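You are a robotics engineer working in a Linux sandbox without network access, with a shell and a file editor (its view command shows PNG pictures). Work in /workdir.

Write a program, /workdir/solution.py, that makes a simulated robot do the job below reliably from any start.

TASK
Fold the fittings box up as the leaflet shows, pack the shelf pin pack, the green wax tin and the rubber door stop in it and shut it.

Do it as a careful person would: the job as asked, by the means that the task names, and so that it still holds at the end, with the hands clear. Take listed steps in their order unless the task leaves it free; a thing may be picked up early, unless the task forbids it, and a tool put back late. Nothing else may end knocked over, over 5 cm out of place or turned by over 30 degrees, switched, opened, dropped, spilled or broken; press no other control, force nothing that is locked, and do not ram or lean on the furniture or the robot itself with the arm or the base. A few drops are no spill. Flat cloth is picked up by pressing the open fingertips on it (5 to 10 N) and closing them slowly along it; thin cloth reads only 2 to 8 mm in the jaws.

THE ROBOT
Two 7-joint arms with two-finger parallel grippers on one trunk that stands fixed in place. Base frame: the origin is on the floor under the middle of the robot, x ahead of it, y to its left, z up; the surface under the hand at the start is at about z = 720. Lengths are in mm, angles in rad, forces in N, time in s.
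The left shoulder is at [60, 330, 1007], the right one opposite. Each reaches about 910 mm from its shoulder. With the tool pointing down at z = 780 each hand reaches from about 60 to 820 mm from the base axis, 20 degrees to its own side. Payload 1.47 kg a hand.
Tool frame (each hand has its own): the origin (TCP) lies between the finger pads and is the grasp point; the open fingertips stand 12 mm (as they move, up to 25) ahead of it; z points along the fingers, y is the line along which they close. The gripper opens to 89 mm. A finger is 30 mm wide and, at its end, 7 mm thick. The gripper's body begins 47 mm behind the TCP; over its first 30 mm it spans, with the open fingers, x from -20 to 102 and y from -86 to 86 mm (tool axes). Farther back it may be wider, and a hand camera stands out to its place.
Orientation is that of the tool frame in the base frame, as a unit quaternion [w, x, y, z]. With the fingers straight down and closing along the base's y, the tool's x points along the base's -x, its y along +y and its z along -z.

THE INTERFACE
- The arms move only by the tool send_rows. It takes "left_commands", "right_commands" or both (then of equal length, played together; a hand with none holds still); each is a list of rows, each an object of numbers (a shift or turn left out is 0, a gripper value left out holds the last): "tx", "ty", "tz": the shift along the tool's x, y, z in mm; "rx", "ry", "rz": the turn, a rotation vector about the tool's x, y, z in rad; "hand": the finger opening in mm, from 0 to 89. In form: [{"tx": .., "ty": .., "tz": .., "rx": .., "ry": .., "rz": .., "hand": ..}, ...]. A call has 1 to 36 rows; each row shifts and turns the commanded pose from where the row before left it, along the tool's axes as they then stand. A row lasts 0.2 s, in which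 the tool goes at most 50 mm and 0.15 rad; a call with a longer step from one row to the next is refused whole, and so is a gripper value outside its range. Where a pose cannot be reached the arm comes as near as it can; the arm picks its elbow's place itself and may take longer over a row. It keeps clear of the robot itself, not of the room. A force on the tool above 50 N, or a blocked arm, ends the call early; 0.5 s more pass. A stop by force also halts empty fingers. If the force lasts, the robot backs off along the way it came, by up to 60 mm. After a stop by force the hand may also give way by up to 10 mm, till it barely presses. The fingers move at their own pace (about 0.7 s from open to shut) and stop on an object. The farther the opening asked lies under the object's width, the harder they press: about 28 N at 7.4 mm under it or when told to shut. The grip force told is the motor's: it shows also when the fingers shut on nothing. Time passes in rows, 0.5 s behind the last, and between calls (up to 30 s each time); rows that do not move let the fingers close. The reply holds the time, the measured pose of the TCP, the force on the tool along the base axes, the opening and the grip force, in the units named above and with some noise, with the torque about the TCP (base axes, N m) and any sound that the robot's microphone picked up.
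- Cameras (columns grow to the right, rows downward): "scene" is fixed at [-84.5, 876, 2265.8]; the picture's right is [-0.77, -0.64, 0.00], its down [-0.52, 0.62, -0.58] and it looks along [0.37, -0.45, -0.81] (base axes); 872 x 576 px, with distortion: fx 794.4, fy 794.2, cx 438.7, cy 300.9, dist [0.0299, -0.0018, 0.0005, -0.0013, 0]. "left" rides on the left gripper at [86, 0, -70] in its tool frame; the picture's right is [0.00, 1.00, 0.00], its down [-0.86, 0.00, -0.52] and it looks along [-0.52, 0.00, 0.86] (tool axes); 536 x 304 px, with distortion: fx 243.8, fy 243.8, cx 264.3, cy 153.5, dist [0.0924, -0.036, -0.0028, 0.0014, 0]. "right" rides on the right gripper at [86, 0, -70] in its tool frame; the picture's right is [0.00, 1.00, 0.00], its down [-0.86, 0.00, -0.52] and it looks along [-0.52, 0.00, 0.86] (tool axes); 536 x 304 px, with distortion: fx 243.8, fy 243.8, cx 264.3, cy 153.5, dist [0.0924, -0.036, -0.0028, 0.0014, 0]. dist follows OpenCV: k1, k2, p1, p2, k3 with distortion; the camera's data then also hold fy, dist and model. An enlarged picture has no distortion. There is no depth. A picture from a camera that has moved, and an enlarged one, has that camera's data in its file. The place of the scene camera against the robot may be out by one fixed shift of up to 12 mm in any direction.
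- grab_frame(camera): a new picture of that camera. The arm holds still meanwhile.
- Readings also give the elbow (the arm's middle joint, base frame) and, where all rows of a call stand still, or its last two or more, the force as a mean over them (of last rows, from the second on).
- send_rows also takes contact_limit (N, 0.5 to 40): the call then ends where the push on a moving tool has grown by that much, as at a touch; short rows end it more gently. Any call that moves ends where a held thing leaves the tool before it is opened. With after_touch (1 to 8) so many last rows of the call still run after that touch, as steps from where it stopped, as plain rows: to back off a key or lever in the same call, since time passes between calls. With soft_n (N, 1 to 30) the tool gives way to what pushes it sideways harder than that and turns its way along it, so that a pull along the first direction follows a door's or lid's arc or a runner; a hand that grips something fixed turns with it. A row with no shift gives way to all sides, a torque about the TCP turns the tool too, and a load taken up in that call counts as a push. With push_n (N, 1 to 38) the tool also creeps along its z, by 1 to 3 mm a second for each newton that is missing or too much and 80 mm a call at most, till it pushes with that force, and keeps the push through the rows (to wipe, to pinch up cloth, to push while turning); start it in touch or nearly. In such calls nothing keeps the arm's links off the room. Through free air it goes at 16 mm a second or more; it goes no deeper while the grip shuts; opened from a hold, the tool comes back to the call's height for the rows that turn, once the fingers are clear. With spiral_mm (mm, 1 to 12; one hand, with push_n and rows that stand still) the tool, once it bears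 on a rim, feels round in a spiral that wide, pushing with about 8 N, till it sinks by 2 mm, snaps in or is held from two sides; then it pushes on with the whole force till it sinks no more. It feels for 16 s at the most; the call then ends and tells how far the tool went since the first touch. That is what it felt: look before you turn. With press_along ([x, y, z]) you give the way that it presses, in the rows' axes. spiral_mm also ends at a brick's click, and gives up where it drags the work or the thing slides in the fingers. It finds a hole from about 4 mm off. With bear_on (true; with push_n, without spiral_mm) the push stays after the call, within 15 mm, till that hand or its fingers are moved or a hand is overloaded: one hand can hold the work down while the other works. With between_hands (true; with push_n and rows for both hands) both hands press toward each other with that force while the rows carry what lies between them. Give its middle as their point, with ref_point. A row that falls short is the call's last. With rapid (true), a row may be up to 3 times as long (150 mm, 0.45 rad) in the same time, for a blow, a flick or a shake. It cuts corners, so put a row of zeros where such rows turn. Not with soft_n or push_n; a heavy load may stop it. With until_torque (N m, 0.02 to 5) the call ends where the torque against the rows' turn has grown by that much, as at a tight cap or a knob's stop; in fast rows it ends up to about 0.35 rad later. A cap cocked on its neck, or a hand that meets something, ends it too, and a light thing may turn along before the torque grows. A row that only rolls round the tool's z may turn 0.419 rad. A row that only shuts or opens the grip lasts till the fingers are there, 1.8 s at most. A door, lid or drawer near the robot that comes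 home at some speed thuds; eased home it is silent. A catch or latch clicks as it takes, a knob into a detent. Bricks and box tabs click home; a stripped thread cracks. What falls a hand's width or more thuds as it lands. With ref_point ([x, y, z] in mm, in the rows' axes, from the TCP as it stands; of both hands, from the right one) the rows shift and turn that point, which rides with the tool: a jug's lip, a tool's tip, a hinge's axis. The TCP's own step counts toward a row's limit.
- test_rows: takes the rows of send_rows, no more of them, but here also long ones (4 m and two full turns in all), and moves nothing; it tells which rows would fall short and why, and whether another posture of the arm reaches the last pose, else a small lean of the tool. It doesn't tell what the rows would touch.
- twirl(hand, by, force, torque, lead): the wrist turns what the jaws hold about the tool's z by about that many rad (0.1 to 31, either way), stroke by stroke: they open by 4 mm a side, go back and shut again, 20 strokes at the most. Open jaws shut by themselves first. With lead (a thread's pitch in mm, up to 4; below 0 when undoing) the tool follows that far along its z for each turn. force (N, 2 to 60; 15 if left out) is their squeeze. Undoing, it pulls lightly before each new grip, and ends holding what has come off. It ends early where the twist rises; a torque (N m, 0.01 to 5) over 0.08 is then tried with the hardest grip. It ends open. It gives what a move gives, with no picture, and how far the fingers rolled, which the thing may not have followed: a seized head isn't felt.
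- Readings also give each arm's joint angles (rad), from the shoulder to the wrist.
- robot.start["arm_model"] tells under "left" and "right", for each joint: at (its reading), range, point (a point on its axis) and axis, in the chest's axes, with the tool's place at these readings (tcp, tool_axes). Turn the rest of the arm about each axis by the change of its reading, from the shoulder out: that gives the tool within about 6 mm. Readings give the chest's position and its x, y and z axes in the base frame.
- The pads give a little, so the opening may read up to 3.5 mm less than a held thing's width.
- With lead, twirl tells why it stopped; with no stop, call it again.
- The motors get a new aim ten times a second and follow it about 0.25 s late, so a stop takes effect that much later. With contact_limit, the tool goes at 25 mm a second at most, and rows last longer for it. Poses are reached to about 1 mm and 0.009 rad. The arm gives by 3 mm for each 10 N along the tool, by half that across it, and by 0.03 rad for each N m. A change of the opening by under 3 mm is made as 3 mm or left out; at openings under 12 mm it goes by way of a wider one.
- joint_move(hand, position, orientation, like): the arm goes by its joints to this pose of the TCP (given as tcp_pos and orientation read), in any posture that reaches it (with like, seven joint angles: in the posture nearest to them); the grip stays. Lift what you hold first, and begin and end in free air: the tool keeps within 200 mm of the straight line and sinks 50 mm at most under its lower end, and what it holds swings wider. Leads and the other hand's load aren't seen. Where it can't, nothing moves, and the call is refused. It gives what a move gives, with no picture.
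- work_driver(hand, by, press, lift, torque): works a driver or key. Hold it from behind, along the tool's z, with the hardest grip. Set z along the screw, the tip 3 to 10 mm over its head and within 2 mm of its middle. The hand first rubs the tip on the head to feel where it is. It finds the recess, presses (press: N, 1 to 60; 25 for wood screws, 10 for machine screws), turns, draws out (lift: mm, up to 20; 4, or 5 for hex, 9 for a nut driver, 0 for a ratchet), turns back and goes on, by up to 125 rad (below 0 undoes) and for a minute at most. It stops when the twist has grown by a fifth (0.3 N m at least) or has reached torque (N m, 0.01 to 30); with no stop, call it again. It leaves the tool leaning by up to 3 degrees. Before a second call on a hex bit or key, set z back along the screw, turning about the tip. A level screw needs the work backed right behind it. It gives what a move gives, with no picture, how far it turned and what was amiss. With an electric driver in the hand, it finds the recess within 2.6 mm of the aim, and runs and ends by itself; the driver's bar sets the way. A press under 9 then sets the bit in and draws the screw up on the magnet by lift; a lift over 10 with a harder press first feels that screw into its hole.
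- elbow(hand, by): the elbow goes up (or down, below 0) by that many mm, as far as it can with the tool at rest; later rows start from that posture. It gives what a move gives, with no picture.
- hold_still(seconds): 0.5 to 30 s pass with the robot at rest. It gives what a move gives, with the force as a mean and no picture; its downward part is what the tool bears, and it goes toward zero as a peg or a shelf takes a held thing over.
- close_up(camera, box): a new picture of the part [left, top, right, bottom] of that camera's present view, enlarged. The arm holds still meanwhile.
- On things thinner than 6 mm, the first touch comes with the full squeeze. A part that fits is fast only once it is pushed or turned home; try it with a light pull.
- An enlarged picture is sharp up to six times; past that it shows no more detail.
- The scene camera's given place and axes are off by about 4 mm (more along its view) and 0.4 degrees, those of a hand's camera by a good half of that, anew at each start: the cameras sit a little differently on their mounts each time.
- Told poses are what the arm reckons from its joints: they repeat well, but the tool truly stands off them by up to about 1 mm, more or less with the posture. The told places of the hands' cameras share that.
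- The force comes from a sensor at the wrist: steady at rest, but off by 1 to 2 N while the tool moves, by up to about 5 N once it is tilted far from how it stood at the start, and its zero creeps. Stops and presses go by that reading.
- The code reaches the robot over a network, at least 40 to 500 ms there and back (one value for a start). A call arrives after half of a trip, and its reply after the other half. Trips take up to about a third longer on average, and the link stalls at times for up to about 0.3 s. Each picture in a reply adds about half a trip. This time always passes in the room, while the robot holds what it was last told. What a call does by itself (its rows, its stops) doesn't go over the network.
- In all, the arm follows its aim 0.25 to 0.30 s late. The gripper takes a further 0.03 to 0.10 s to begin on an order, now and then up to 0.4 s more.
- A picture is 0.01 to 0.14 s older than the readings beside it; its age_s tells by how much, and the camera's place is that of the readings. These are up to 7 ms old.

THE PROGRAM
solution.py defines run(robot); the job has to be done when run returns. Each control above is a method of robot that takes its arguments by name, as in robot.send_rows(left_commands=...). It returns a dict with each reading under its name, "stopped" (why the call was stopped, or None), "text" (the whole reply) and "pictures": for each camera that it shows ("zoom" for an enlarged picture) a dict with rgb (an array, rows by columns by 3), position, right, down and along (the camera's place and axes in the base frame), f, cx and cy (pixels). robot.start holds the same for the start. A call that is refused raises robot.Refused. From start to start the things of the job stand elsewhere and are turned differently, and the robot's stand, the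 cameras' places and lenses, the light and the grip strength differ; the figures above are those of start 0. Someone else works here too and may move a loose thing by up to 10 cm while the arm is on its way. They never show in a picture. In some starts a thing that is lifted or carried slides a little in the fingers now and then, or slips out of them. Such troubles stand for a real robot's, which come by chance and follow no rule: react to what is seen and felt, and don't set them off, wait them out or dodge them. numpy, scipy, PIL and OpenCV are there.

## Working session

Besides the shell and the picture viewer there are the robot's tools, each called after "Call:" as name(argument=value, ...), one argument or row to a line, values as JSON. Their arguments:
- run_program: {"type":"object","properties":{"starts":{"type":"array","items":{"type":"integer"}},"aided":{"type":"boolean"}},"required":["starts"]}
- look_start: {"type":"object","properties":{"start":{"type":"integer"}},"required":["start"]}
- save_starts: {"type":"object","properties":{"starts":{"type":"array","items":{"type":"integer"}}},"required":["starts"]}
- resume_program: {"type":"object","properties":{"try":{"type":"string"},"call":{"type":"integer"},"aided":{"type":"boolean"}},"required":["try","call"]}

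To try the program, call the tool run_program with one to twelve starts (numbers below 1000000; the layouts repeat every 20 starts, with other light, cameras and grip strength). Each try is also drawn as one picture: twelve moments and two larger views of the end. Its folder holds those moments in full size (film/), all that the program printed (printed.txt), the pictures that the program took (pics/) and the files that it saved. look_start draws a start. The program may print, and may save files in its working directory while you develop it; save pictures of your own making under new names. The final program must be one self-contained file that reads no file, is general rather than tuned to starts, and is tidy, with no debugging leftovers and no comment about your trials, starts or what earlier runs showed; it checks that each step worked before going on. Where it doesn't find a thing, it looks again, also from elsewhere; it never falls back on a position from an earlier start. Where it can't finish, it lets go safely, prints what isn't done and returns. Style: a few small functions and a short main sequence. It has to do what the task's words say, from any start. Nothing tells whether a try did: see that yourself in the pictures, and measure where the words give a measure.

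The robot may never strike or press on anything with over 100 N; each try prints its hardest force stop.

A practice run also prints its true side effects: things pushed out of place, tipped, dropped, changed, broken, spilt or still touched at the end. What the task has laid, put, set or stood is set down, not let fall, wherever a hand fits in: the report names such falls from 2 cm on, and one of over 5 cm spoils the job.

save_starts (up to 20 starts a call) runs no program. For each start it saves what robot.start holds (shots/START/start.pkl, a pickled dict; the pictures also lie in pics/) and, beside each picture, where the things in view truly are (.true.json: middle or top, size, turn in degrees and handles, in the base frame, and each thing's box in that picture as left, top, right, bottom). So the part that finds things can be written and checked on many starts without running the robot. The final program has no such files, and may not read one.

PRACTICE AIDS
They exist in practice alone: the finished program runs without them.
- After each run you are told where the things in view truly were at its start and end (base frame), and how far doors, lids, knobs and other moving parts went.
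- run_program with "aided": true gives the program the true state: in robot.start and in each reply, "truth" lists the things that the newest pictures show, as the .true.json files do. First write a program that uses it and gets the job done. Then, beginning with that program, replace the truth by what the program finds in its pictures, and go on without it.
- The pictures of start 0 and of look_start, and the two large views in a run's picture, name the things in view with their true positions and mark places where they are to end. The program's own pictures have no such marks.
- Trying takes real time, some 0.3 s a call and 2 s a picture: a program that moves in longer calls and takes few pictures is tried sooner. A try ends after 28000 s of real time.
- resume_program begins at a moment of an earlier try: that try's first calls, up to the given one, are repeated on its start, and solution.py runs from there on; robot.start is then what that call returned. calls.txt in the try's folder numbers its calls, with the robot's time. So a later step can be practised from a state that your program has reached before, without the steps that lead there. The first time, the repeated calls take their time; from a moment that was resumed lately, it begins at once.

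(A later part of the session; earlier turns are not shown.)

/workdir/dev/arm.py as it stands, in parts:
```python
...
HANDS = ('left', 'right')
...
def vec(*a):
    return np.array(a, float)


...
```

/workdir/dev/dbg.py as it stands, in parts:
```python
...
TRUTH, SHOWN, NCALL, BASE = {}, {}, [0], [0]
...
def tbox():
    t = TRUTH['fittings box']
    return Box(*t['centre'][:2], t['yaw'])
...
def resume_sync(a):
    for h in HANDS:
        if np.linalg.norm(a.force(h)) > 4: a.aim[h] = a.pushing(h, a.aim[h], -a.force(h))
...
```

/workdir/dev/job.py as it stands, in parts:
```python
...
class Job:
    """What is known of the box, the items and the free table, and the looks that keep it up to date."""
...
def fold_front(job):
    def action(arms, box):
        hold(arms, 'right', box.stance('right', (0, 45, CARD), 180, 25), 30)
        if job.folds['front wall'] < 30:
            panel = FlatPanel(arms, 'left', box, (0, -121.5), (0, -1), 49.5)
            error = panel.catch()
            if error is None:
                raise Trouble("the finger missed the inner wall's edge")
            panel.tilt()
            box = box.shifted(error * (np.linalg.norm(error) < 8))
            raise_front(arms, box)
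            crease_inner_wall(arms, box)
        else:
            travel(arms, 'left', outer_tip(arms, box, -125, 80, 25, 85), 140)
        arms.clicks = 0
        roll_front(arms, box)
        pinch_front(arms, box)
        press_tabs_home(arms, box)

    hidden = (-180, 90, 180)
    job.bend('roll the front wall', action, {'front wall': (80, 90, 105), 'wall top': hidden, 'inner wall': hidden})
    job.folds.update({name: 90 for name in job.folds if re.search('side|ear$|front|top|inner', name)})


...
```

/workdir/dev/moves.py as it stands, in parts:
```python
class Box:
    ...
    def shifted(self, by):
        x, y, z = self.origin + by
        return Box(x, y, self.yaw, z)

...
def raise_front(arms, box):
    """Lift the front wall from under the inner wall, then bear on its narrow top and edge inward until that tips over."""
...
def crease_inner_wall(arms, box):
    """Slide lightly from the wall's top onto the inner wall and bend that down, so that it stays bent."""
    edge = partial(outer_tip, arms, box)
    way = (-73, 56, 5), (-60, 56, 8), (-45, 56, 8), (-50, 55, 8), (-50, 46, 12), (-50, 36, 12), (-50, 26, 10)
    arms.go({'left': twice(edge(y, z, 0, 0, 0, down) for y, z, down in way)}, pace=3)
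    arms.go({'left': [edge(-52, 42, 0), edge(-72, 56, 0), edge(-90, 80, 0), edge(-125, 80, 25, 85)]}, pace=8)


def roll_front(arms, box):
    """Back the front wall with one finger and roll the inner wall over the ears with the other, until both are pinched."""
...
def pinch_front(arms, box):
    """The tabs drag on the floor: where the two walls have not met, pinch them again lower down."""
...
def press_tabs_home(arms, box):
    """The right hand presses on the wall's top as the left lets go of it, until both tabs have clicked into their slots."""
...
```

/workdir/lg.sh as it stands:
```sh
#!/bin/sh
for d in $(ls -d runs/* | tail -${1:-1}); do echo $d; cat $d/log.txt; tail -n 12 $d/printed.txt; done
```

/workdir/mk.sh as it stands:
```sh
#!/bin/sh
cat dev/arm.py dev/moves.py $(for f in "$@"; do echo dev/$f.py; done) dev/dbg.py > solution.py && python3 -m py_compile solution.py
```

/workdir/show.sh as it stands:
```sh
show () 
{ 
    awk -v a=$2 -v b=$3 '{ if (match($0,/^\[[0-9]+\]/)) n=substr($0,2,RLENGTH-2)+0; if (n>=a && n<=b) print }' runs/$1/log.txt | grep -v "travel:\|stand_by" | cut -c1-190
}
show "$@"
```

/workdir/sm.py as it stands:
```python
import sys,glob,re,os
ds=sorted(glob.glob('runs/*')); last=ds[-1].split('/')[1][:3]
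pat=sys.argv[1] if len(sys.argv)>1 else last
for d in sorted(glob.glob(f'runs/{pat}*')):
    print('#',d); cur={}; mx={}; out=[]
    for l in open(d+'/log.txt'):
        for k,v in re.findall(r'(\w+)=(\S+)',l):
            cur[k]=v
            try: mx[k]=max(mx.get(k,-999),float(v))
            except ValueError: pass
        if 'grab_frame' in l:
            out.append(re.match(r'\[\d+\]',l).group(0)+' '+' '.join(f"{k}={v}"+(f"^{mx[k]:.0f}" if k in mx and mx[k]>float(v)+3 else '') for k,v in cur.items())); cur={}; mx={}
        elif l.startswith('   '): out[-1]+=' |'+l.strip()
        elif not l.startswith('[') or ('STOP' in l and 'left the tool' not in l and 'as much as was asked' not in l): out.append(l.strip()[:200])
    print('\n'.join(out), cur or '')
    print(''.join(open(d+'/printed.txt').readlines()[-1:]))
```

```bash
cd /workdir && python3 -c "
from PIL import Image
a=Image.open('runs/002_start1/pics/005_zoom.png').crop((270,80,700,420)).resize((1290,1020),Image.LANCZOS); a.save('view/leaf2.png')"; grep -n "flap\|grab" runs/087_start37/log.txt | tail -32 | cut -c1-160
```

```text
358:[338] action:1076<fold_flap:1079 L(2,134,2.7) F(1,-9,30) R(3,298,21.9) F(2,16,6)  lid_flap=35 
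359:[339] action:1076<fold_flap:1079 L(2,134,2.8) F(2,-2,30) R(2,307,2.6) F(1,6,2)  lid_flap=12 
360:[340] action:1076<fold_flap:1079 L(2,134,2.7) F(2,-9,30) R(2,299,17.7) F(2,20,9)  lid_flap=38 
361:[341] action:1076<fold_flap:1079 L(2,134,2.7) F(1,-2,30) R(2,263,29.7) F(2,3,4)  lid_flap=104 
362:[342] action:1076<fold_flap:1079 L(2,134,2.7) F(1,-2,30) R(3,298,56.7) F(1,-0,-0)  lid_flap=53 
369:[349] look:784<fold_flap:1079 grab_frame  
370:   fit 0.68 err [-2.   1.6] -0.0 flap:54/53
375:[354] look:784<action:1084 grab_frame  
379:[357] look:784<action:1084 grab_frame  
383:[360] pick_up:837<action:1086 grab_frame  
396:[372] look:784<done:1090 grab_frame  
403:[377] look:784<action:1084 grab_frame  
407:[380] look:784<action:1084 grab_frame  
411:[383] pick_up:837<action:1086 grab_frame  
424:[395] look:784<done:1090 grab_frame  
431:[400] look:784<action:1084 grab_frame  
435:[403] look:784<action:1084 grab_frame  
439:[406] pick_up:837<action:1086 grab_frame  
452:[418] look:784<done:1090 grab_frame  
481:[445] tuck_flap:596<action:1108 L(1,-89,113.4) F(0,-0,-0)   
482:[446] tuck_flap:597<action:1108 L(1,-61,78.8) F(-0,-7,0) R(-1,44,56.2) F(1,6,2) w82.7  back_wall=85 Lback_ear=89 lid=74 lid_flap=99 Rback_ear=89 box=(544,-2
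483:[447] tuck_flap:598<action:1108 L(2,-69,52.6) F(0,-4,-0) R(-2,40,46.9) F(-1,3,1) w80.8  back_wall=87 lid=87 lid_flap=90 
484:[448] tuck_flap:599<action:1108 L(2,-80,55.8) F(-0,0,-0)  box=(543,-21,721,180,0) pack=(581,-23,736,90,0) tin=(498,6,735,279,0) stop=(498,-49,738,162,0) STO
485:[449] tuck_flap:599<action:1108 R(-1,41,47.0) F(-1,1,0) w79.7   
486:[450] tuck_flap:599<action:1108 L(0,-83,55.0) F(0,-0,-0)   
487:[451] tuck_flap:599<action:1108 L(0,-103,57.6) F(-0,-0,-0)   
488:[452] tuck_flap:600<action:1108 R(-1,41,44.5) F(0,0,2) w79.7  lid=90 lid_flap=89 
489:[453] tuck_flap:601<action:1108 R(-1,44,124.1) F(0,-0,0) w84.8   
496:[460] press_lid:608<action:1114 R(-1,-39,46.0) F(-0,0,1)  back_wall=87 lid=94 lid_flap=86 
501:[465] look:784<done:1118 grab_frame  
502:   fit 0.57 err [-2.4 -3. ] -0.1 back_wall:90/87 lid:90/94 flap:52/86
507:[470] look:784<done:1120 grab_frame  
```

View /workdir/view/leaf2.png

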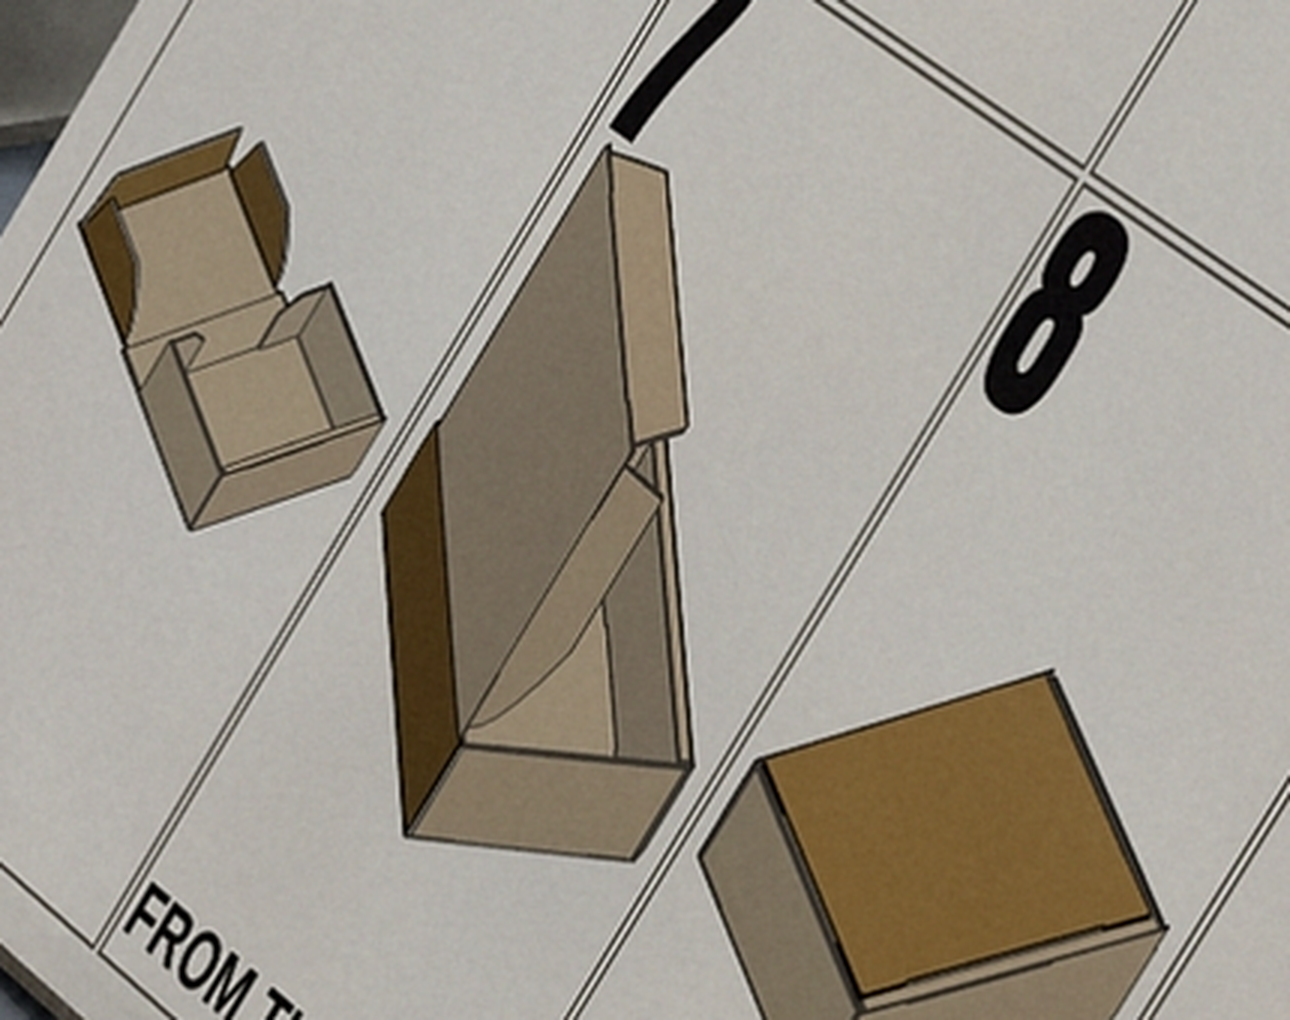

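```bash
cd /workdir && cat > dev/e.py <<'EOF'

def resumed(robot, call, up):
    job = Job(robot); BASE[0] = call
    resume_sync(job.arms)
    job.box = job.goal = tbox()
    job.folds.update({n: 90 for n in job.folds if re.search(up, n)})
    return job

OFF = -3
def run(robot):
    job = resumed(robot, 206, 'side|ear$')
    arms = job.arms
    for h in HANDS: arms.aim[h] = replace(arms.aim[h], gap=0)
    box = job.box.shifted(job.box.axes @ vec(0, OFF, 0))
    raise_front(arms, box)
    crease_inner_wall(arms, box)
    roll_front(arms, box)
    pinch_front(arms, box)
    press_tabs_home(arms, box)
EOF
./mk.sh see job e
```

```text
(no output)
```

Call:
resume_program(
  try="087_start37",
  call=206,
  aided=true,
)

```text
start 37: the program ran to its end; ended at 544 s after 25 calls; force stops 0; side effects: none; picture: runs/088_start37/film.png
truly, at the start (base frame, mm): fittings box middle [563.0, -133.0, 721.0], turned -167.0 degrees; shelf pin pack middle [563.0, 200.0, 733.0], turned -165.0 degrees; fittings box inside top [564.0, -135.0, 723.0], turned -167.0 degrees; green wax tin middle [697.0, 120.0, 732.0], turned -55.0 degrees; rubber door stop middle [479.0, 115.0, 735.0], turned 164.0 degrees; fittings box right back ear middle [464.0, -256.0, 721.0], turned to 0.0 degrees (shut 90.0, open 0.0); fittings box back wall middle [585.0, -230.0, 721.0], turned to -0.0 degrees (shut 90.0, open 0.0); fittings box right lid wing middle [495.0, -349.0, 721.0], turned to 0.0 degrees (shut 90.0, open 0.0); fittings box lid middle [605.0, -322.0, 721.0], turned to 0.0 degrees (shut 90.0, open 0.0); fittings box right side middle [442.0, -160.0, 721.0], turned to 0.0 degrees (shut 90.0, open 0.0); fittings box lid flap middle [625.0, -409.0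, 721.0], turned to 0.0 degrees (shut 90.0, open 0.0); fittings box left back ear middle [706.0, -202.0, 721.0], turned to 0.0 degrees (shut 90.0, open 0.0); fittings box left lid wing middle [717.0, -299.0, 721.0], turned to 0.0 degrees (shut 90.0, open 0.0); fittings box right front ear middle [420.0, -61.0, 721.0], turned to -0.0 degrees (shut 90.0, open 0.0); fittings box front wall middle [541.0, -36.0, 721.0], turned to -0.0 degrees (shut 90.0, open 0.0); watch cushion middle [433.0, 270.0, 737.0], turned -90.0 degrees
truly, at the end (base frame, mm): fittings box middle [552.0, -176.0, 722.0], turned -177.0 degrees; shelf pin pack middle [563.0, 200.0, 733.0], turned -165.0 degrees; fittings box inside top [552.0, -177.0, 723.0], turned -177.0 degrees; green wax tin middle [697.0, 120.0, 732.0], turned -55.0 degrees; rubber door stop middle [479.0, 115.0, 735.0], turned 164.0 degrees; fittings box wall top middle [549.0, -102.0, 766.0], turned to 92.2 degrees (shut 90.0, open 0.0); fittings box front wall middle [549.0, -99.0, 744.0], turned to 89.4 degrees (shut 90.0, open 0.0); fittings box inner wall middle [549.0, -106.0, 744.0], turned to 86.9 degrees (shut 90.0, open 0.0); fittings box right front ear middle [476.0, -106.0, 744.0], turned to 89.6 degrees (shut 90.0, open 0.0); fittings box left front ear middle [621.0, -99.0, 744.0], turned to 89.6 degrees (shut 90.0, open 0.0); fittings box right side middle [451.0, -180.0, 744.0], turned to 90.7 degrees (shut 90.0, open 0.0); fittings box left side middle [653.0, -171.0, 744.0], turned to 91.0 degrees (shut 90.0, open 0.0); fittings box right back ear middle [480.0, -252.0, 744.0], turned to 91.0 degrees (shut 90.0, open 0.0); fittings box left back ear middle [631.0, -246.0, 744.0], turned to 88.7 degrees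 (shut 90.0, open 0.0); fittings box back wall middle [557.0, -275.0, 722.0], turned to -0.1 degrees (shut 90.0, open 0.0); fittings box lid middle [562.0, -369.0, 721.0], turned to 0.1 degrees (shut 90.0, open 0.0)
truly, parts that move: fittings box right back ear turns from 90 (shut) to 0 (open) degrees: 0 at the start, -78.9 to 170.1 on the way, 91 at the end; fittings box back wall turns from 90 (shut) to 0 (open) degrees: -0 at the start, -0.2 to -0 on the way, -0.1 at the end; fittings box right lid wing turns from 90 (shut) to 0 (open) degrees: 0 at the start, 0 to 0.1 on the way, 0.1 at the end; fittings box lid turns from 90 (shut) to 0 (open) degrees: 0 at the start, 0 to 0.1 on the way, 0.1 at the end; fittings box right side turns from 90 (shut) to 0 (open) degrees: 0 at the start, 0 to 161.2 on the way, 90.7 at the end; fittings box lid flap turns from 90 (shut) to 0 (open) degrees: 0 at the start, 0 to 0 on the way, 0 at the end; fittings box left back ear turns from 90 (shut) to 0 (open) degrees: 0 at the start, -78.9 to 169 on the way, 88.7 at the end; fittings box left lid wing turns from 90 (shut) to 0 (open) degrees: 0 at the start, 0 to 0 on the way, 0 at the end
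```

```bash
cd /workdir && ./lg.sh | grep -v "travel:\|stand_by" | sed 's/ R([^)]*) F([^)]*)//' | cut -c1-170; sed -i 's/^OFF = .*/OFF = 3/' dev/e.py; ./mk.sh see job e
```

```text
runs/088_start37
[207] raise_front:457 L(-25,-185,5.9) F(0,-1,-0)  inner_wall=26 Lback_ear=89 Lfront_ear=90 Lside=91 Rback_ear=91 Rfront_ear=87 Rside=91 wall_top=8 box=(551,-176,721,183,0
[208] raise_front:458 L(-25,-82,58.1) F(-0,-2,0)  front_wall=81 inner_wall=34 Rfront_ear=89 wall_top=15 
[209] raise_front:459 L(-24,-76,61.5) F(0,-2,3)  front_wall=88 inner_wall=34 
[210] raise_front:460 L(-24,-76,47.7) F(1,-3,25)  front_wall=78 inner_wall=30 wall_top=84 
[211] raise_front:462 L(-24,-76,47.6) F(-0,-1,25)  inner_wall=28 wall_top=85 
[212] crease_inner_wall:472 L(-24,-51,32.6) F(-1,2,9)  front_wall=85 inner_wall=58 wall_top=78 
[213] crease_inner_wall:472 L(-24,-51,24.8) F(-1,4,5)  front_wall=88 inner_wall=56 wall_top=97 
[214] crease_inner_wall:473 L(-26,-87,97.4) F(-0,-0,-0) w84.4  front_wall=49 inner_wall=30 Rfront_ear=88 wall_top=50 
[215] roll_front:496 L(-25,-85,56.5) F(0,-1,-0) w84.4   
[216] roll_front:497 L(-25,-47,54.2) F(-0,-5,2) w85.5  front_wall=87 Rfront_ear=90 
[217] roll_front:498 L(-24,-63,24.8) F(-0,-5,3) w33.6  front_wall=90 inner_wall=43 wall_top=83 
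[218] roll_front:500 L(-23,-73,22.8) F(2,-0,3) w12.0  front_wall=89 inner_wall=103 wall_top=71 
[219] release:293<press_tabs_home:518 L(-24,-74,22.6) F(1,-1,3) w9.2  front_wall=90 inner_wall=109 
[223] hold:286<press_tabs_home:519 L(-24,-75,22.5) F(1,-1,4) w9.2   
[224] hold:287<press_tabs_home:519 L(-24,-74,22.4) F(0,-1,4) w9.2   
[225] press:279<hold:288 L(-24,-74,22.4) F(-0,-0,4) w9.2   
[226] press:279<press_tabs_home:521  inner_wall=99 wall_top=81 
   >> heard: click, click
[227] press:279<press_tabs_home:521 L(-24,-74,21.4) F(-3,1,1) w9.7   
[228] press_tabs_home:522 L(-23,-74,21.0) F(-0,-1,-0) w29.5  inner_wall=88 wall_top=91 
[229] press:279<press_tabs_home:523  inner_wall=87 wall_top=92 
[230] press_tabs_home:528 L(-23,-75,109.8) F(-0,-1,0) w29.5   
[231] release:293<press_tabs_home:529   
```

Call:
resume_program(
  try="087_start37",
  call=206,
  aided=true,
)

```text
start 37: the program ran to its end; ended at 558 s after 29 calls; force stops 0; side effects: none; picture: runs/089_start37/film.png
truly, at the start (base frame, mm): fittings box middle [563.0, -133.0, 721.0], turned -167.0 degrees; shelf pin pack middle [563.0, 200.0, 733.0], turned -165.0 degrees; fittings box inside top [564.0, -135.0, 723.0], turned -167.0 degrees; green wax tin middle [697.0, 120.0, 732.0], turned -55.0 degrees; rubber door stop middle [479.0, 115.0, 735.0], turned 164.0 degrees; fittings box right back ear middle [464.0, -256.0, 721.0], turned to 0.0 degrees (shut 90.0, open 0.0); fittings box back wall middle [585.0, -230.0, 721.0], turned to -0.0 degrees (shut 90.0, open 0.0); fittings box right lid wing middle [495.0, -349.0, 721.0], turned to 0.0 degrees (shut 90.0, open 0.0); fittings box lid middle [605.0, -322.0, 721.0], turned to 0.0 degrees (shut 90.0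, open 0.0); fittings box right side middle [442.0, -160.0, 721.0], turned to 0.0 degrees (shut 90.0, open 0.0); fittings box lid flap middle [625.0, -409.0, 721.0], turned to 0.0 degrees (shut 90.0, open 0.0); fittings box left back ear middle [706.0, -202.0, 721.0], turned to 0.0 degrees (shut 90.0, open 0.0); fittings box left lid wing middle [717.0, -299.0, 721.0], turned to 0.0 degrees (shut 90.0, open 0.0); fittings box right front ear middle [420.0, -61.0, 721.0], turned to -0.0 degrees (shut 90.0, open 0.0); fittings box front wall middle [541.0, -36.0, 721.0], turned to -0.0 degrees (shut 90.0, open 0.0); watch cushion middle [433.0, 270.0, 737.0], turned -90.0 degrees
truly, at the end (base frame, mm): fittings box middle [552.0, -183.0, 722.0], turned -177.0 degrees; shelf pin pack middle [563.0, 200.0, 733.0], turned -165.0 degrees; fittings box inside top [552.0, -184.0, 723.0], turned -177.0 degrees; green wax tin middle [697.0, 120.0, 732.0], turned -55.0 degrees; rubber door stop middle [479.0, 115.0, 735.0], turned 164.0 degrees; fittings box wall top middle [548.0, -109.0, 766.0], turned to 92.8 degrees (shut 90.0, open 0.0); fittings box front wall middle [548.0, -106.0, 744.0], turned to 89.4 degrees (shut 90.0, open 0.0); fittings box inner wall middle [548.0, -113.0, 744.0], turned to 86.3 degrees (shut 90.0, open 0.0); fittings box right front ear middle [476.0, -113.0, 743.0], turned to 89.6 degrees (shut 90.0, open 0.0); fittings box left front ear middle [621.0, -106.0, 743.0], turned to 89.6 degrees (shut 90.0, open 0.0); fittings box right side middle [451.0, -187.0, 744.0], turned to 91.5 degrees (shut 90.0, open 0.0); fittings box left side middle [653.0, -178.0, 744.0], turned to 91.5 degrees (shut 90.0, open 0.0); fittings box right back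 ear middle [480.0, -259.0, 743.0], turned to 91.0 degrees (shut 90.0, open 0.0); fittings box back wall middle [556.0, -282.0, 722.0], turned to -0.1 degrees (shut 90.0, open 0.0); box leaflet middle [881.0, 16.0, 846.0], turned -92.0 degrees; watch cushion middle [593.0, 270.0, 737.0], turned -90.0 degrees
truly, parts that move: fittings box right back ear turns from 90 (shut) to 0 (open) degrees: 0 at the start, 0 to 91 on the way, 91 at the end; fittings box back wall turns from 90 (shut) to 0 (open) degrees: -0 at the start, -0.5 to -0 on the way, -0.1 at the end; fittings box right lid wing turns from 90 (shut) to 0 (open) degrees: 0 at the start, 0 to 0.1 on the way, 0.1 at the end; fittings box lid turns from 90 (shut) to 0 (open) degrees: 0 at the start, 0 to 0.1 on the way, 0.1 at the end; fittings box right side turns from 90 (shut) to 0 (open) degrees: 0 at the start, 0 to 91.5 on the way, 91.5 at the end; fittings box lid flap turns from 90 (shut) to 0 (open) degrees: 0 at the start, 0 to 0 on the way, 0 at the end; fittings box left back ear turns from 90 (shut) to 0 (open) degrees: 0 at the start, 0 to 88.8 on the way, 88.7 at the end; fittings box left lid wing turns from 90 (shut) to 0 (open) degrees: 0 at the start, 0 to 0 on the way, 0 at the end
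```

```bash
cd /workdir && ./lg.sh | grep -v "travel:\|stand_by" | sed 's/ R([^)]*) F([^)]*)//' | cut -c1-170
```

```text
runs/089_start37
[207] raise_front:457 L(-26,-179,5.8) F(0,-0,-0)  inner_wall=26 Lback_ear=89 Lfront_ear=90 Lside=91 Rback_ear=91 Rfront_ear=87 Rside=91 wall_top=8 box=(551,-176,721,183,0
[208] raise_front:458 L(-25,-76,57.9) F(-0,-3,0)  front_wall=88 inner_wall=32 Rfront_ear=90 wall_top=14 
[209] raise_front:459 L(-24,-70,61.7) F(1,-3,3)  front_wall=90 inner_wall=36 wall_top=17 
[210] raise_front:460 L(-24,-70,46.3) F(1,-2,23)  front_wall=81 inner_wall=43 wall_top=78 
[211] raise_front:462 L(-24,-70,46.3) F(-1,-0,24)  inner_wall=42 wall_top=79 
[212] crease_inner_wall:472 L(-23,-47,27.9) F(-0,1,4)  front_wall=86 inner_wall=51 wall_top=86 
[213] crease_inner_wall:472 L(-23,-46,22.7) F(-0,2,5)  front_wall=88 wall_top=93 
[214] crease_inner_wall:473 L(-25,-83,97.7) F(-0,-1,-0) w84.4  front_wall=50 inner_wall=29 Rfront_ear=88 wall_top=49 
[215] roll_front:496 L(-26,-82,56.5) F(0,-1,-0) w84.4   
[216] roll_front:497 L(-25,-48,53.3) F(2,-13,4) w87.6  front_wall=91 Rfront_ear=90 
[217] roll_front:498 L(-26,-61,27.7) F(0,-10,9) w34.4  inner_wall=45 Lfront_ear=100 Rfront_ear=100 Rside=91 wall_top=76 box=(553,-178,721,183,0) 
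[218] roll_front:500 L(-25,-72,23.1) F(0,-3,4) w15.3  front_wall=89 inner_wall=86 Lfront_ear=90 Rfront_ear=90 wall_top=80 
[219] pinch_front:510 L(-25,-71,9.9) F(-1,-2,4) w16.0  inner_wall=94 wall_top=75 
[220] pinch_front:510 L(-25,-72,10.8) F(1,-5,6) w14.8  inner_wall=98 wall_top=73 
[221] pinch_front:510 L(-26,-74,11.3) F(1,-8,6) w9.2  front_wall=90 inner_wall=109 wall_top=71 
[222] release:293<press_tabs_home:518 L(-26,-74,11.3) F(-0,-0,3) w9.2  box=(552,-183,722,183,0) 
[226] hold:286<press_tabs_home:519 L(-26,-74,11.2) F(0,-0,3) w9.2   
[227] hold:287<press_tabs_home:519 L(-25,-74,11.2) F(0,-0,4) w9.2   
[228] press:279<hold:288 L(-26,-74,11.1) F(-0,0,4) w9.2  inner_wall=107 wall_top=73 
[229] press:279<hold:288 L(-26,-74,11.1) F(-1,0,4) w9.2   
[230] press:279<press_tabs_home:521 L(-26,-75,9.9) F(-2,1,2) w9.2  inner_wall=99 wall_top=82 
   >> heard: click, click
[231] press:279<press_tabs_home:521 L(-26,-75,9.8) F(-2,1,2) w9.2  inner_wall=98 wall_top=83 
[232] press_tabs_home:522 L(-25,-76,8.5) F(-0,-0,0) w30.4  inner_wall=88 wall_top=91 
[233] press:279<press_tabs_home:523  inner_wall=86 wall_top=92 
[234] press_tabs_home:528 L(-26,-75,110.1) F(0,-1,0) w30.4   
[235] release:293<press_tabs_home:529  front_wall=89 
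```

```bash
cd /workdir && bash show.sh 087_start55 51 120
```

```text
[51] look:784<place_blank:1006 grab_frame  
   fit 0.87 err [ 2.8 -2.4] -0.1 
[57] hold:286<action:1013 L(-27,-54,13.2) F(0,0,0)   
[58] hold:287<action:1013 L(-27,-54,3.6) F(-1,-0,10)   
[59] press:279<hold:288 L(-27,-54,2.8) F(1,-3,26)   
[60] press:279<hold:288 L(-27,-54,2.8) F(1,-0,29)   
[64] action:1015<raise_side:1019 L(-27,-54,2.8) F(1,-0,29) R(160,21,4.2) F(-0,-0,1)   
[65] action:1015<raise_side:1019 L(-27,-54,2.8) F(1,-0,29) R(159,22,0.4) F(0,0,0)   
[66] action:1015<raise_side:1019 L(-27,-54,2.8) F(1,-0,29) R(151,22,2.3) F(4,1,6)   
[67] action:1015<raise_side:1019 L(-27,-54,2.9) F(-4,-3,31) R(144,22,3.1) F(1,-1,1)   
[68] action:1015<raise_side:1019 L(-27,-54,2.9) F(-4,-2,31) R(136,22,3.2) F(-0,0,1)   
[69] action:1015<raise_side:1019 L(-27,-54,2.9) F(-4,-2,31) R(128,22,3.3) F(1,-1,2)   
[70] action:1015<raise_side:1019 L(-27,-54,2.9) F(-3,-3,31) R(120,22,3.1) F(1,-1,1)   
[71] action:1015<raise_side:1019 L(-27,-54,2.8) F(2,-1,30) R(148,21,2.9) F(1,-0,2)   
[72] action:1015<raise_side:1019 L(-27,-54,2.9) F(-3,-3,31) R(133,22,26.4) F(0,-0,-0)   
[73] action:1015<raise_side:1019 L(-27,-54,2.8) F(2,-1,31) R(71,21,8.5) F(0,-0,-0)   
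[74] action:1015<raise_side:1019 L(-27,-54,2.8) F(1,-1,30) R(74,23,2.6) F(2,0,13)   
[75] action:1015<raise_side:1019 L(-27,-54,2.8) F(1,-0,30) R(74,23,2.5) F(4,1,25)   
[76] action:1015<raise_side:1019 L(-27,-54,2.8) F(1,-1,30) R(74,23,2.5) F(4,0,25)   
[77] action:1015<raise_side:1019 L(-26,-54,2.8) F(1,-1,30) R(134,21,66.6) F(0,-0,-0)   
[78] set_upright:407<action:1016 L(-26,-54,2.8) F(1,-1,30) R(103,21,15.9) F(0,-0,-0)   
[79] set_upright:408<action:1016 L(-26,-54,2.8) F(1,-1,30) R(108,21,66.5) F(0,-0,-0) w29.9   
[80] release:293<action:1017 L(-25,-54,114.8) F(0,0,-0)   
[86] look:784<raise_side:1019 grab_frame  
   fit 0.72 err [ 0.  -1.4] -0.1 near_side:-2/0 near_front_ear:-0/0 near_back_ear:0/0
[92] hold:286<action:1013 L(-24,-54,13.3) F(0,-0,-0)   
[93] hold:287<action:1013 L(-25,-53,3.4) F(-1,0,10)   
[94] press:279<hold:288 L(-25,-53,2.7) F(0,-2,26)   
[95] press:279<hold:288 L(-25,-53,2.7) F(1,-2,31)   
[99] action:1015<raise_side:1019 L(-25,-53,2.7) F(1,-2,31) R(160,22,4.4) F(0,-0,-0)   
[100] action:1015<raise_side:1019 L(-25,-53,2.7) F(1,-2,31) R(159,20,0.3) F(-0,-1,2)   
[101] action:1015<raise_side:1019 L(-25,-53,2.7) F(1,-1,30) R(154,20,0.2) F(5,0,5)   
[102] action:1015<raise_side:1019 L(-25,-53,2.7) F(-5,-2,30) R(152,20,0.4) F(13,1,3)   
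[103] action:1015<raise_side:1019 L(-25,-53,2.7) F(-5,-2,30) R(152,21,0.4) F(14,1,3)   
[104] action:1015<raise_side:1019 L(-25,-53,2.7) F(-5,-2,30) R(152,21,0.3) F(16,1,5)   
[105] action:1015<raise_side:1019 L(-26,-53,2.8) F(-6,-1,30) R(142,19,27.7) F(14,2,5)  Rside=38 
[106] action:1015<raise_side:1019 L(-26,-53,2.9) F(1,-2,30) R(154,17,0.7) F(9,-1,3)  Rside=7 
[107] action:1015<raise_side:1019 L(-25,-53,3.0) F(-7,-0,29) R(143,18,23.2) F(17,1,8)  Rside=39 box=(602,-161,721,185,0) 
[108] action:1015<raise_side:1019 L(-25,-53,2.9) F(-1,-1,30) R(72,18,14.9) F(4,1,14)  Rback_ear=-68 Rfront_ear=-68 Rside=159 
[109] action:1015<raise_side:1019 L(-25,-53,2.9) F(-2,-0,29) R(71,18,13.3) F(6,1,23)  Rback_ear=-79 Rfront_ear=-79 Rside=161 
[110] action:1015<raise_side:1019 L(-25,-53,2.8) F(-2,-0,29) R(71,18,13.3) F(6,1,23)   
[111] action:1015<raise_side:1019 L(-25,-53,2.8) F(-1,-1,30) R(136,18,65.6) F(-0,-0,-0)  Rback_ear=-44 Rfront_ear=-44 Rside=95 
[112] set_upright:407<action:1016 L(-25,-53,2.8) F(-1,-1,30) R(103,18,15.5) F(-3,-1,1) w3.2  Rside=84 
[113] set_upright:408<action:1016 L(-25,-53,2.8) F(-1,-1,30) R(109,18,66.7) F(-0,-0,0) w29.9   
[114] release:293<action:1017 L(-25,-53,114.4) F(0,-0,0)   
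[120] look:784<raise_side:1019 grab_frame  
   fit 0.83 err [ 0.  -1.6] -0.1 near_side:82/84 near_front_ear:-44/-44 near_back_ear:-43/-44
```

```bash
cd /workdir && for s in 44 33 34 36 37 28; do python3 sm.py 087_start$s | cut -c1-200 | grep -v "^\[[0-9]*\]  |spot\|^\[[0-9]*\] $"; done
```

```text
# runs/087_start44
[5] box=(555,-185,722,179,0) pack=(597,177,733,134,0) tin=(422,172,732,300,0) stop=(457,62,735,137,0) |fit 0.86 err [-2.6  1.6] 0.3
[26] stop=(703,132,735,140,0) |spot pack 0.77 err [-1.  1.] -2 |spot tin 0.85 err [0. 2.]
[34]  |fit 0.88 err [-2.4  1.6] 0.3
[58] box=(552,-177,722,180,0) |fit 0.88 err [-3.   1.4] 0.5
[63]  |fit 0.88 err [-1.4 -2.2] 0.6
[97] Rside=84^161 box=(554,-178,721,181,0) Rback_ear=-44 Rfront_ear=-43 |fit 0.85 err [-2.6 -0.6] 0.1 near_side:82/84 near_front_ear:-43/-43 near_back_ear:-44/-44
[131] box=(552,-178,721,180,0) Lside=84^161 Lback_ear=-44^-28 Lfront_ear=-44^-28 |fit 0.84 err [-2.6 -0.6] 0.2 far_side:84/84 far_front_ear:-45/-44 far_back_ear:-43/-44
[166] Rfront_ear=90^172 Rside=90 Rback_ear=90^170 front_wall=-1 box=(550,-179,722,180,0) |fit 0.83 err [-2.  0.] 0.0 near_side:90/90 near_front_ear:89/90 near_back_ear:90/90
[203] Lfront_ear=97^169 Lside=91 front_wall=0 Lback_ear=88^168 |fit 0.86 err [-2.4  0. ] 0.7 far_side:91/91 far_front_ear:92/97 far_back_ear:90/88 |>> heard: click, click
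[257] inner_wall=87^109 wall_top=92^96 front_wall=90 Lfront_ear=90^96 Lside=92 Rfront_ear=90 box=(549,-181,722,180,0) |fit 0.78 err [-2.6  0.6] -0.0 front_wall:90/89 wall_top:90/92 inner_wall:90/87
[268] inner_wall=89 wall_top=90 box=(545,-20,722,180,0) |fit 0.69 err [-3.6  0. ] 0.5
[271]  |fit 0.77 err [-3.   0.4] 0.5
[304] Rlid_wing=93^172 |fit 0.77 err [-3.  -0.4] 0.8 near_wing:93/93
[337] Llid_wing=95^172 |fit 0.77 err [-3.   0.4] 0.3 far_wing:95/94
[366] lid_flap=54^107 |fit 0.68 err [-2.6  0.4] 0.3 flap:48/54
[389] pack=(586,-20,736,91,0) |fit 0.68 err [-2.  0.] 0.3 |spot pack 0.67 err [0. 2.] -1
[412] tin=(501,6,735,248,0) |fit 0.66 err [-2.4  0.4] 0.4 |spot tin 0.75 err [-3.  0.]
[435] stop=(502,-51,738,112,0) |fit 0.63 err [-3.4  0. ] 0.4 |spot stop 0.77 err [-2. -1.]
[482] Rlid_wing=90 lid=94 back_wall=87^91 Lback_ear=90 box=(544,-15,721,181,0) pack=(585,-13,736,91,0) tin=(499,12,735,249,0) stop=(501,-46,738,113,0) lid_flap=86^106 front_wall=89 |fit 0.55 err [-3. 
[487]  |fit 0.55 err [-1.  0.] -0.2 back_wall:87/87 lid:90/94
The box is folded, packed and shut. 

# runs/087_start33
[5] box=(526,-115,722,211,0) pack=(468,147,733,344,0) tin=(601,111,732,359,0) stop=(663,174,735,178,0) |fit 0.75 err [-1.4  1.4] -0.4
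[8]  |fit 0.74 err [-2.   1.4] -0.3
[29] tin=(569,199,732,8,0) |spot pack 0.83 err [ 0. -1.] 1 |spot tin 0.83 err [ 1. -1.] |spot stop 0.86 err [-3. -4.]
[37]  |fit 0.75 err [-1.4  1. ] -0.3
[60] box=(538,-177,722,188,0) |fit 0.84 err [-2.  1.] 0.4
[63]  |fit 0.85 err [-2.4  1. ] 0.4
[85] box=(544,-177,722,183,0) |fit 0.85 err [-1.6  1. ] -0.2
[90]  |fit 0.85 err [ 1. -2.] -0.1
[124] Rside=84^161 box=(546,-178,721,184,0) Rback_ear=-44 Rfront_ear=-44 |fit 0.83 err [-1.  -0.6] 0.5 near_side:83/84 near_front_ear:-44/-43 near_back_ear:-43/-44
[161] Lside=83^161 box=(544,-178,721,182,0) Lback_ear=-44^-27 Lfront_ear=-44^-27 |fit 0.81 err [-0.4 -0.4] 0.4 far_side:83/83 far_front_ear:-45/-44 far_back_ear:-44/-44
[196] Rfront_ear=90^169 Rside=91 Rback_ear=89^170 |fit 0.82 err [-0.4 -0.6] 0.3 near_side:90/91 near_front_ear:90/89 near_back_ear:90/89
[231] Lfront_ear=89^169 Lside=91 Lback_ear=91^170 |fit 0.83 err [-1.  -0.6] 0.6 far_side:90/91 far_front_ear:92/89 far_back_ear:90/91 |>> heard: click, click
[282] front_wall=90 inner_wall=86^109 wall_top=93^98 Lfront_ear=90 Rfront_ear=90 box=(544,-180,722,182,0) |fit 0.71 err [-0.6 -0.8] 0.6 front_wall:89/89 wall_top:90/93 inner_wall:90/86
[293] inner_wall=87 wall_top=92 box=(544,-20,722,180,0) |fit 0.68 err [-0.4 -0.6] 0.3
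[296]  |fit 0.73 err [-0.4 -0.4] 0.4
[329] Rlid_wing=94^172 |fit 0.71 err [-1.  0.] -0.3 near_wing:94/94
[362] Llid_wing=94^172 |fit 0.70 err [ 0.  -0.4] 0.1 far_wing:93/94
[392] lid_flap=53^105 |fit 0.63 err [-0.4  0.6] 0.2 flap:45/53
[415] pack=(586,-21,736,270,0) |fit 0.64 err [0.  0.4] 0.2 |spot pack 0.67 err [2. 1.] 0
[438] tin=(503,6,735,8,0) |fit 0.61 err [-0.4  0. ] 0.4 |spot tin 0.77 err [-1.  0.]
[461] stop=(503,-49,738,176,0) |fit 0.60 err [0. 0.] 0.2 |spot stop 0.78 err [-1. -1.]
[505] Rlid_wing=90 lid=94 back_wall=86^91 Rback_ear=89 box=(544,-21,721,181,0) pack=(586,-19,736,270,0) tin=(503,6,735,8,0) stop=(503,-49,738,177,0) Lback_ear=89 lid_flap=86^106 |fit 0.49 err [-1.  -3
[510] back_wall=87 |fit 0.49 err [-0.6  1. ] -0.5 back_wall:86/87 lid:90/94
The box is folded, packed and shut. 

# runs/087_start34
[5] box=(567,-125,721,167,0) pack=(667,194,733,146,0) tin=(421,196,732,324,0) stop=(545,135,735,40,0) |fit 0.81 err [3.  1.4] -0.8
[18]  |fit 0.82 err [2.4 1. ] -0.8
[41] box=(557,-166,722,177,0) |fit 0.86 err [2.  0.6] -0.4
[46]  |fit 0.86 err [-4.4  0.6] -0.4
[79] Rside=83^161 Rback_ear=-44 Rfront_ear=-44 |fit 0.83 err [-1.6  0.6] -0.8 near_side:83/83 near_front_ear:-45/-44 near_back_ear:-43/-44
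[113] Lside=84^161 Lback_ear=-44^-26 Lfront_ear=-44^-26 |fit 0.84 err [-1.4  1. ] -0.9 far_side:84/84 far_front_ear:-44/-44 far_back_ear:-44/-44
[148] Rfront_ear=89^170 Rside=90 Rback_ear=89^171 front_wall=-1 inner_wall=1 box=(555,-166,722,176,0) |fit 0.85 err [-0.6  1. ] -0.0 near_side:90/91 near_front_ear:90/89 near_back_ear:89/89
[183] Lfront_ear=90^168 Lside=91 front_wall=0 Lback_ear=90^170 |fit 0.88 err [-0.6  1. ] -0.2 far_side:92/91 far_front_ear:90/90 far_back_ear:90/90 |>> heard: click, click
[237] inner_wall=86^109 wall_top=93^98 front_wall=90 Rfront_ear=90 box=(553,-166,722,175,0) |fit 0.84 err [0.  1.6] 0.0 front_wall:90/89 wall_top:90/93 inner_wall:90/86
[248] inner_wall=88 wall_top=91 box=(541,-20,722,180,0) |fit 0.72 err [-1.   1.4] -0.3
[251]  |fit 0.83 err [-2.   1.4] -0.2
[286] Rlid_wing=93^172 |fit 0.83 err [-2.4  1. ] -0.1 near_wing:94/93
[320] Llid_wing=94^172 |fit 0.84 err [-1.6  1. ] -0.1 far_wing:95/94
[349] lid_flap=53^105 |fit 0.72 err [-2.  1.] 0.0 flap:51/53
Trying to pack the shelf pin pack: stopped in row 11 (left hand): the held thing left the tool; the commanded pose is now the measured one
[371] pack=(640,126,733,129,0) |fit 0.72 err [-2.  1.] 0.0
[394] pack=(582,-18,736,90,0) box=(543,-22,721,179,0) |fit 0.73 err [-2.   1.6] -0.1 |spot pack 0.84 err [0. 0.] 0
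[417] tin=(500,10,735,268,0) |fit 0.70 err [-2.   1.6] -0.1 |spot tin 0.79 err [0. 2.]
[440] stop=(498,-42,738,47,0) |fit 0.69 err [-2.   1.4] -0.1 |spot stop 0.80 err [-2.  0.]
[486] Rlid_wing=90 lid=94 box=(542,-15,721,179,0) pack=(581,-12,736,90,0) stop=(497,-36,738,47,0) back_wall=87^91 Rback_ear=89 tin=(499,17,735,268,0) lid_flap=85^106 |fit 0.65 err [-2.2  0.8] -0.2 bac
[491] back_wall=87 |fit 0.65 err [-0.8 -1.2] -0.2 back_wall:101/87 lid:90/94
The box is folded, packed and shut. 

# runs/087_start36
[5] box=(592,-165,721,193,0) pack=(422,158,733,59,0) tin=(619,153,732,218,0) stop=(621,244,735,327,0) |fit 0.69 err [2. 4.] 0.0
[18]  |fit 0.86 err [2.  4.4] 0.0
[41] box=(556,-183,722,184,0) |fit 0.92 err [2.  3.6] -0.1
[46]  |fit 0.92 err [-4.  -2.4] 0.1
[79] Rside=84^161 Rback_ear=-44 Rfront_ear=-42 |fit 0.80 err [-1.   0.4] -0.3 near_side:82/84 near_front_ear:-43/-42 near_back_ear:-43/-44
[116] Lside=83^160 Lback_ear=-44^-25 Lfront_ear=-44^-25 box=(554,-184,721,183,0) |fit 0.79 err [-1.  1.] -0.3 far_side:84/83 far_front_ear:-44/-44 far_back_ear:-43/-44
[151] Rfront_ear=89^169 Rside=91 Rback_ear=89^169 front_wall=-1 inner_wall=1 |fit 0.79 err [-1.   1.4] 0.4 near_side:89/91 near_front_ear:90/89 near_back_ear:86/89
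[186] Lfront_ear=89^168 Lside=91 front_wall=0 Lback_ear=88^169 |fit 0.81 err [-1.  1.] 0.4 far_side:92/91 far_front_ear:90/89 far_back_ear:92/88 |>> heard: click, click
[239] inner_wall=87^109 wall_top=92^96 front_wall=90 Lfront_ear=90 box=(555,-186,722,183,0) |fit 0.69 err [-0.6  0. ] -0.5 front_wall:88/89 wall_top:90/92 inner_wall:90/87
[250] inner_wall=88 wall_top=91 box=(543,-19,722,180,0) |fit 0.68 err [-1.6  1.4] 0.2
[253]  |fit 0.71 err [-2.  1.] 0.4
[289] Rlid_wing=93^172 |fit 0.69 err [-2.  1.] -0.4 near_wing:93/93
[324] Llid_wing=94^172 |fit 0.70 err [-1.6  1. ] -0.2 far_wing:94/94
[353] lid_flap=53^105 |fit 0.64 err [-1.6  0.4] 0.1 flap:48/53
[376] pack=(582,-14,736,90,0) |fit 0.63 err [-1.6  0.6] 0.1 |spot pack 0.64 err [0. 2.] 0
[399] tin=(499,11,735,221,0) |fit 0.61 err [-2.   0.6] 0.1 |spot tin 0.76 err [-3.  3.]
[422] stop=(500,-44,738,321,0) |fit 0.60 err [-2.   1.4] 0.1 |spot stop 0.77 err [0. 2.]
[468] Rlid_wing=90 lid=94 stop=(499,-42,738,321,0) back_wall=86^91 Lback_ear=89 Rback_ear=89 box=(542,-16,721,180,0) pack=(582,-12,736,90,0) tin=(498,12,735,221,0) lid_flap=85^105 |fit 0.49 err [-2. -
[473] back_wall=87 |fit 0.49 err [ 0.6 -4. ] 0.3 back_wall:87/87 lid:90/94
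The box is folded, packed and shut. 

# runs/087_start37
[5] box=(563,-133,721,193,0) pack=(563,200,733,195,0) tin=(697,120,732,305,0) stop=(479,115,735,164,0) |fit 0.76 err [2. 2.] -0.1
[18]  |fit 0.86 err [2.  2.4] -0.4
[42] box=(551,-174,722,184,0) |fit 0.94 err [2. 2.] -0.5
[47]  |fit 0.94 err [-4.  0.] -0.2
[81] Rside=83^161 box=(553,-174,721,185,0) Rback_ear=-44 Rfront_ear=-44 |fit 0.82 err [-1.  2.] -0.3 near_side:80/83 near_front_ear:-44/-44 near_back_ear:-41/-44
[116] Lside=83^161 box=(551,-175,721,184,0) Lback_ear=-44^-28 Lfront_ear=-44^-28 |fit 0.83 err [-0.4  1.4] -0.5 far_side:84/84 far_front_ear:-44/-44 far_back_ear:-42/-44
[151] Rfront_ear=88^167 Rside=91 Rback_ear=91^170 |fit 0.83 err [-0.4  1.4] -0.5 near_side:89/91 near_front_ear:89/88 near_back_ear:90/91
[186] Lfront_ear=90^168 Lside=91 Lback_ear=89^169 |fit 0.85 err [-1.  1.] -0.5 far_side:91/91 far_front_ear:90/90 far_back_ear:90/89 |>> heard: click, click
[238] inner_wall=87^109 wall_top=92^97 front_wall=90 Rfront_ear=90 |fit 0.79 err [-1.4  1.4] -0.3 front_wall:90/89 wall_top:90/92 inner_wall:90/87
[249] inner_wall=88 wall_top=91 box=(544,-21,722,180,0) |fit 0.69 err [-2.   0.4] 0.2
[252]  |fit 0.80 err [-2.4  1.6] 0.2
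[286] Rlid_wing=93^171 |fit 0.79 err [-2.  2.] -0.5 near_wing:94/93
[320] Llid_wing=94^172 |fit 0.80 err [-2.   1.6] -0.0 far_wing:94/94
[349] lid_flap=53^104 |fit 0.68 err [-2.   1.6] -0.0 flap:54/53
[372] pack=(583,-23,736,90,0) |fit 0.69 err [-2.   1.4] -0.0 |spot pack 0.58 err [ 3. -1.] 6
[395] tin=(500,6,735,279,0) |fit 0.66 err [-2.   1.4] 0.1 |spot tin 0.73 err [-2.  0.]
[418] stop=(500,-50,738,162,0) |fit 0.65 err [-2.6  1. ] 0.1 |spot stop 0.72 err [0. 0.]
[465] Rlid_wing=89 back_wall=87^91 lid=94 Lback_ear=89 stop=(498,-49,738,162,0) box=(543,-21,721,180,0) pack=(581,-23,736,90,0) tin=(498,6,735,279,0) lid_flap=86^99 Rback_ear=89 |fit 0.57 err [-2.4 -3
[470]  |fit 0.57 err [-0.8 -1.8] -0.1 back_wall:102/87 lid:90/94
The box is folded, packed and shut. 

# runs/087_start28
[5] box=(563,-130,722,188,0) pack=(653,256,733,158,0) tin=(443,236,732,208,0) stop=(737,77,735,216,0) |fit 0.79 err [0.  0.6] 0.3
[18]  |fit 0.88 err [-0.4  0.6] 0.3
[40] box=(552,-173,722,183,0) |fit 0.86 err [-0.4  0.6] -0.2
[45]  |fit 0.86 err [-1.4 -1. ] -0.0
[80] Rside=84^161 box=(554,-174,721,183,0) Rback_ear=-45 Rfront_ear=-42 |fit 0.78 err [-1.6  0.4] 0.4 near_side:82/84 near_front_ear:-42/-42 near_back_ear:-44/-45
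[116] box=(552,-175,721,183,0) Lside=84^161 Lback_ear=-44^-29 Lfront_ear=-44^-29 |fit 0.77 err [-0.6  0.4] 0.2 far_side:85/84 far_front_ear:-45/-44 far_back_ear:-43/-44
[151] Rfront_ear=90^170 Rside=91 Rback_ear=90^170 |fit 0.76 err [-1.4  0. ] 0.1 near_side:90/91 near_front_ear:90/90 near_back_ear:90/90
[187] Lfront_ear=90^172 Lside=91 Lback_ear=90^170 box=(549,-176,722,182,0) |fit 0.77 err [-1.  -0.4] -0.4 far_side:91/91 far_front_ear:91/90 far_back_ear:94/90 |>> heard: click, click
[238] inner_wall=87^109 wall_top=92^97 front_wall=90 Lfront_ear=90 Rfront_ear=90 box=(551,-176,722,182,0) |fit 0.74 err [-2.   0.4] -0.4 front_wall:90/89 wall_top:90/92 inner_wall:90/87
[249] inner_wall=88 wall_top=91 box=(543,-20,722,180,0) |fit 0.71 err [-2.   0.4] 0.1
[252]  |fit 0.82 err [-1.6  0.4] 0.1
[286] Rlid_wing=93^171 |fit 0.82 err [-1.8  0.4] 0.4 near_wing:95/93
[320] Llid_wing=94^172 |fit 0.82 err [-1.6  0. ] -0.2 far_wing:95/94
[348] lid_flap=53^104 |fit 0.71 err [-0.6  0.4] -0.2 flap:49/53
Trying to pack the shelf pin pack: stopped in row 5 (left hand): the held thing left the tool; the commanded pose is now the measured one
[370] pack=(654,258,733,161,0) |fit 0.72 err [-1.   0.4] -0.3
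Trying to pack the shelf pin pack: stopped in row 9 (left hand): the force on the tool changed by as much as was asked; the commanded pose now lies on the row's line, as far along as the tool got
[390] pack=(629,303,733,163,0) |fit 0.72 err [-1.4  0.4] 0.0
[413] pack=(583,-17,736,90,0) |fit 0.72 err [-0.6  0.4] -0.3 |spot pack 0.84 err [-1. -1.] 0
[436] tin=(501,8,735,207,0) |fit 0.69 err [-1.4  0. ] -0.1 |spot tin 0.77 err [-1.  0.]
[459] stop=(499,-48,738,191,0) |fit 0.68 err [-2.  1.] -0.1 |spot stop 0.78 err [-1.  0.]
[506] Rlid_wing=90 lid=94 back_wall=87^91 box=(542,-18,721,180,0) pack=(582,-16,736,91,0) tin=(499,10,735,208,0) stop=(498,-46,738,192,0) lid_flap=86^107 Rback_ear=89 |fit 0.62 err [-1.6 -0.8] -0.6 ba
[511]  |fit 0.62 err [-0.2 -1.8] -0.3 back_wall:101/87 lid:90/94
The box is folded, packed and shut. 
```

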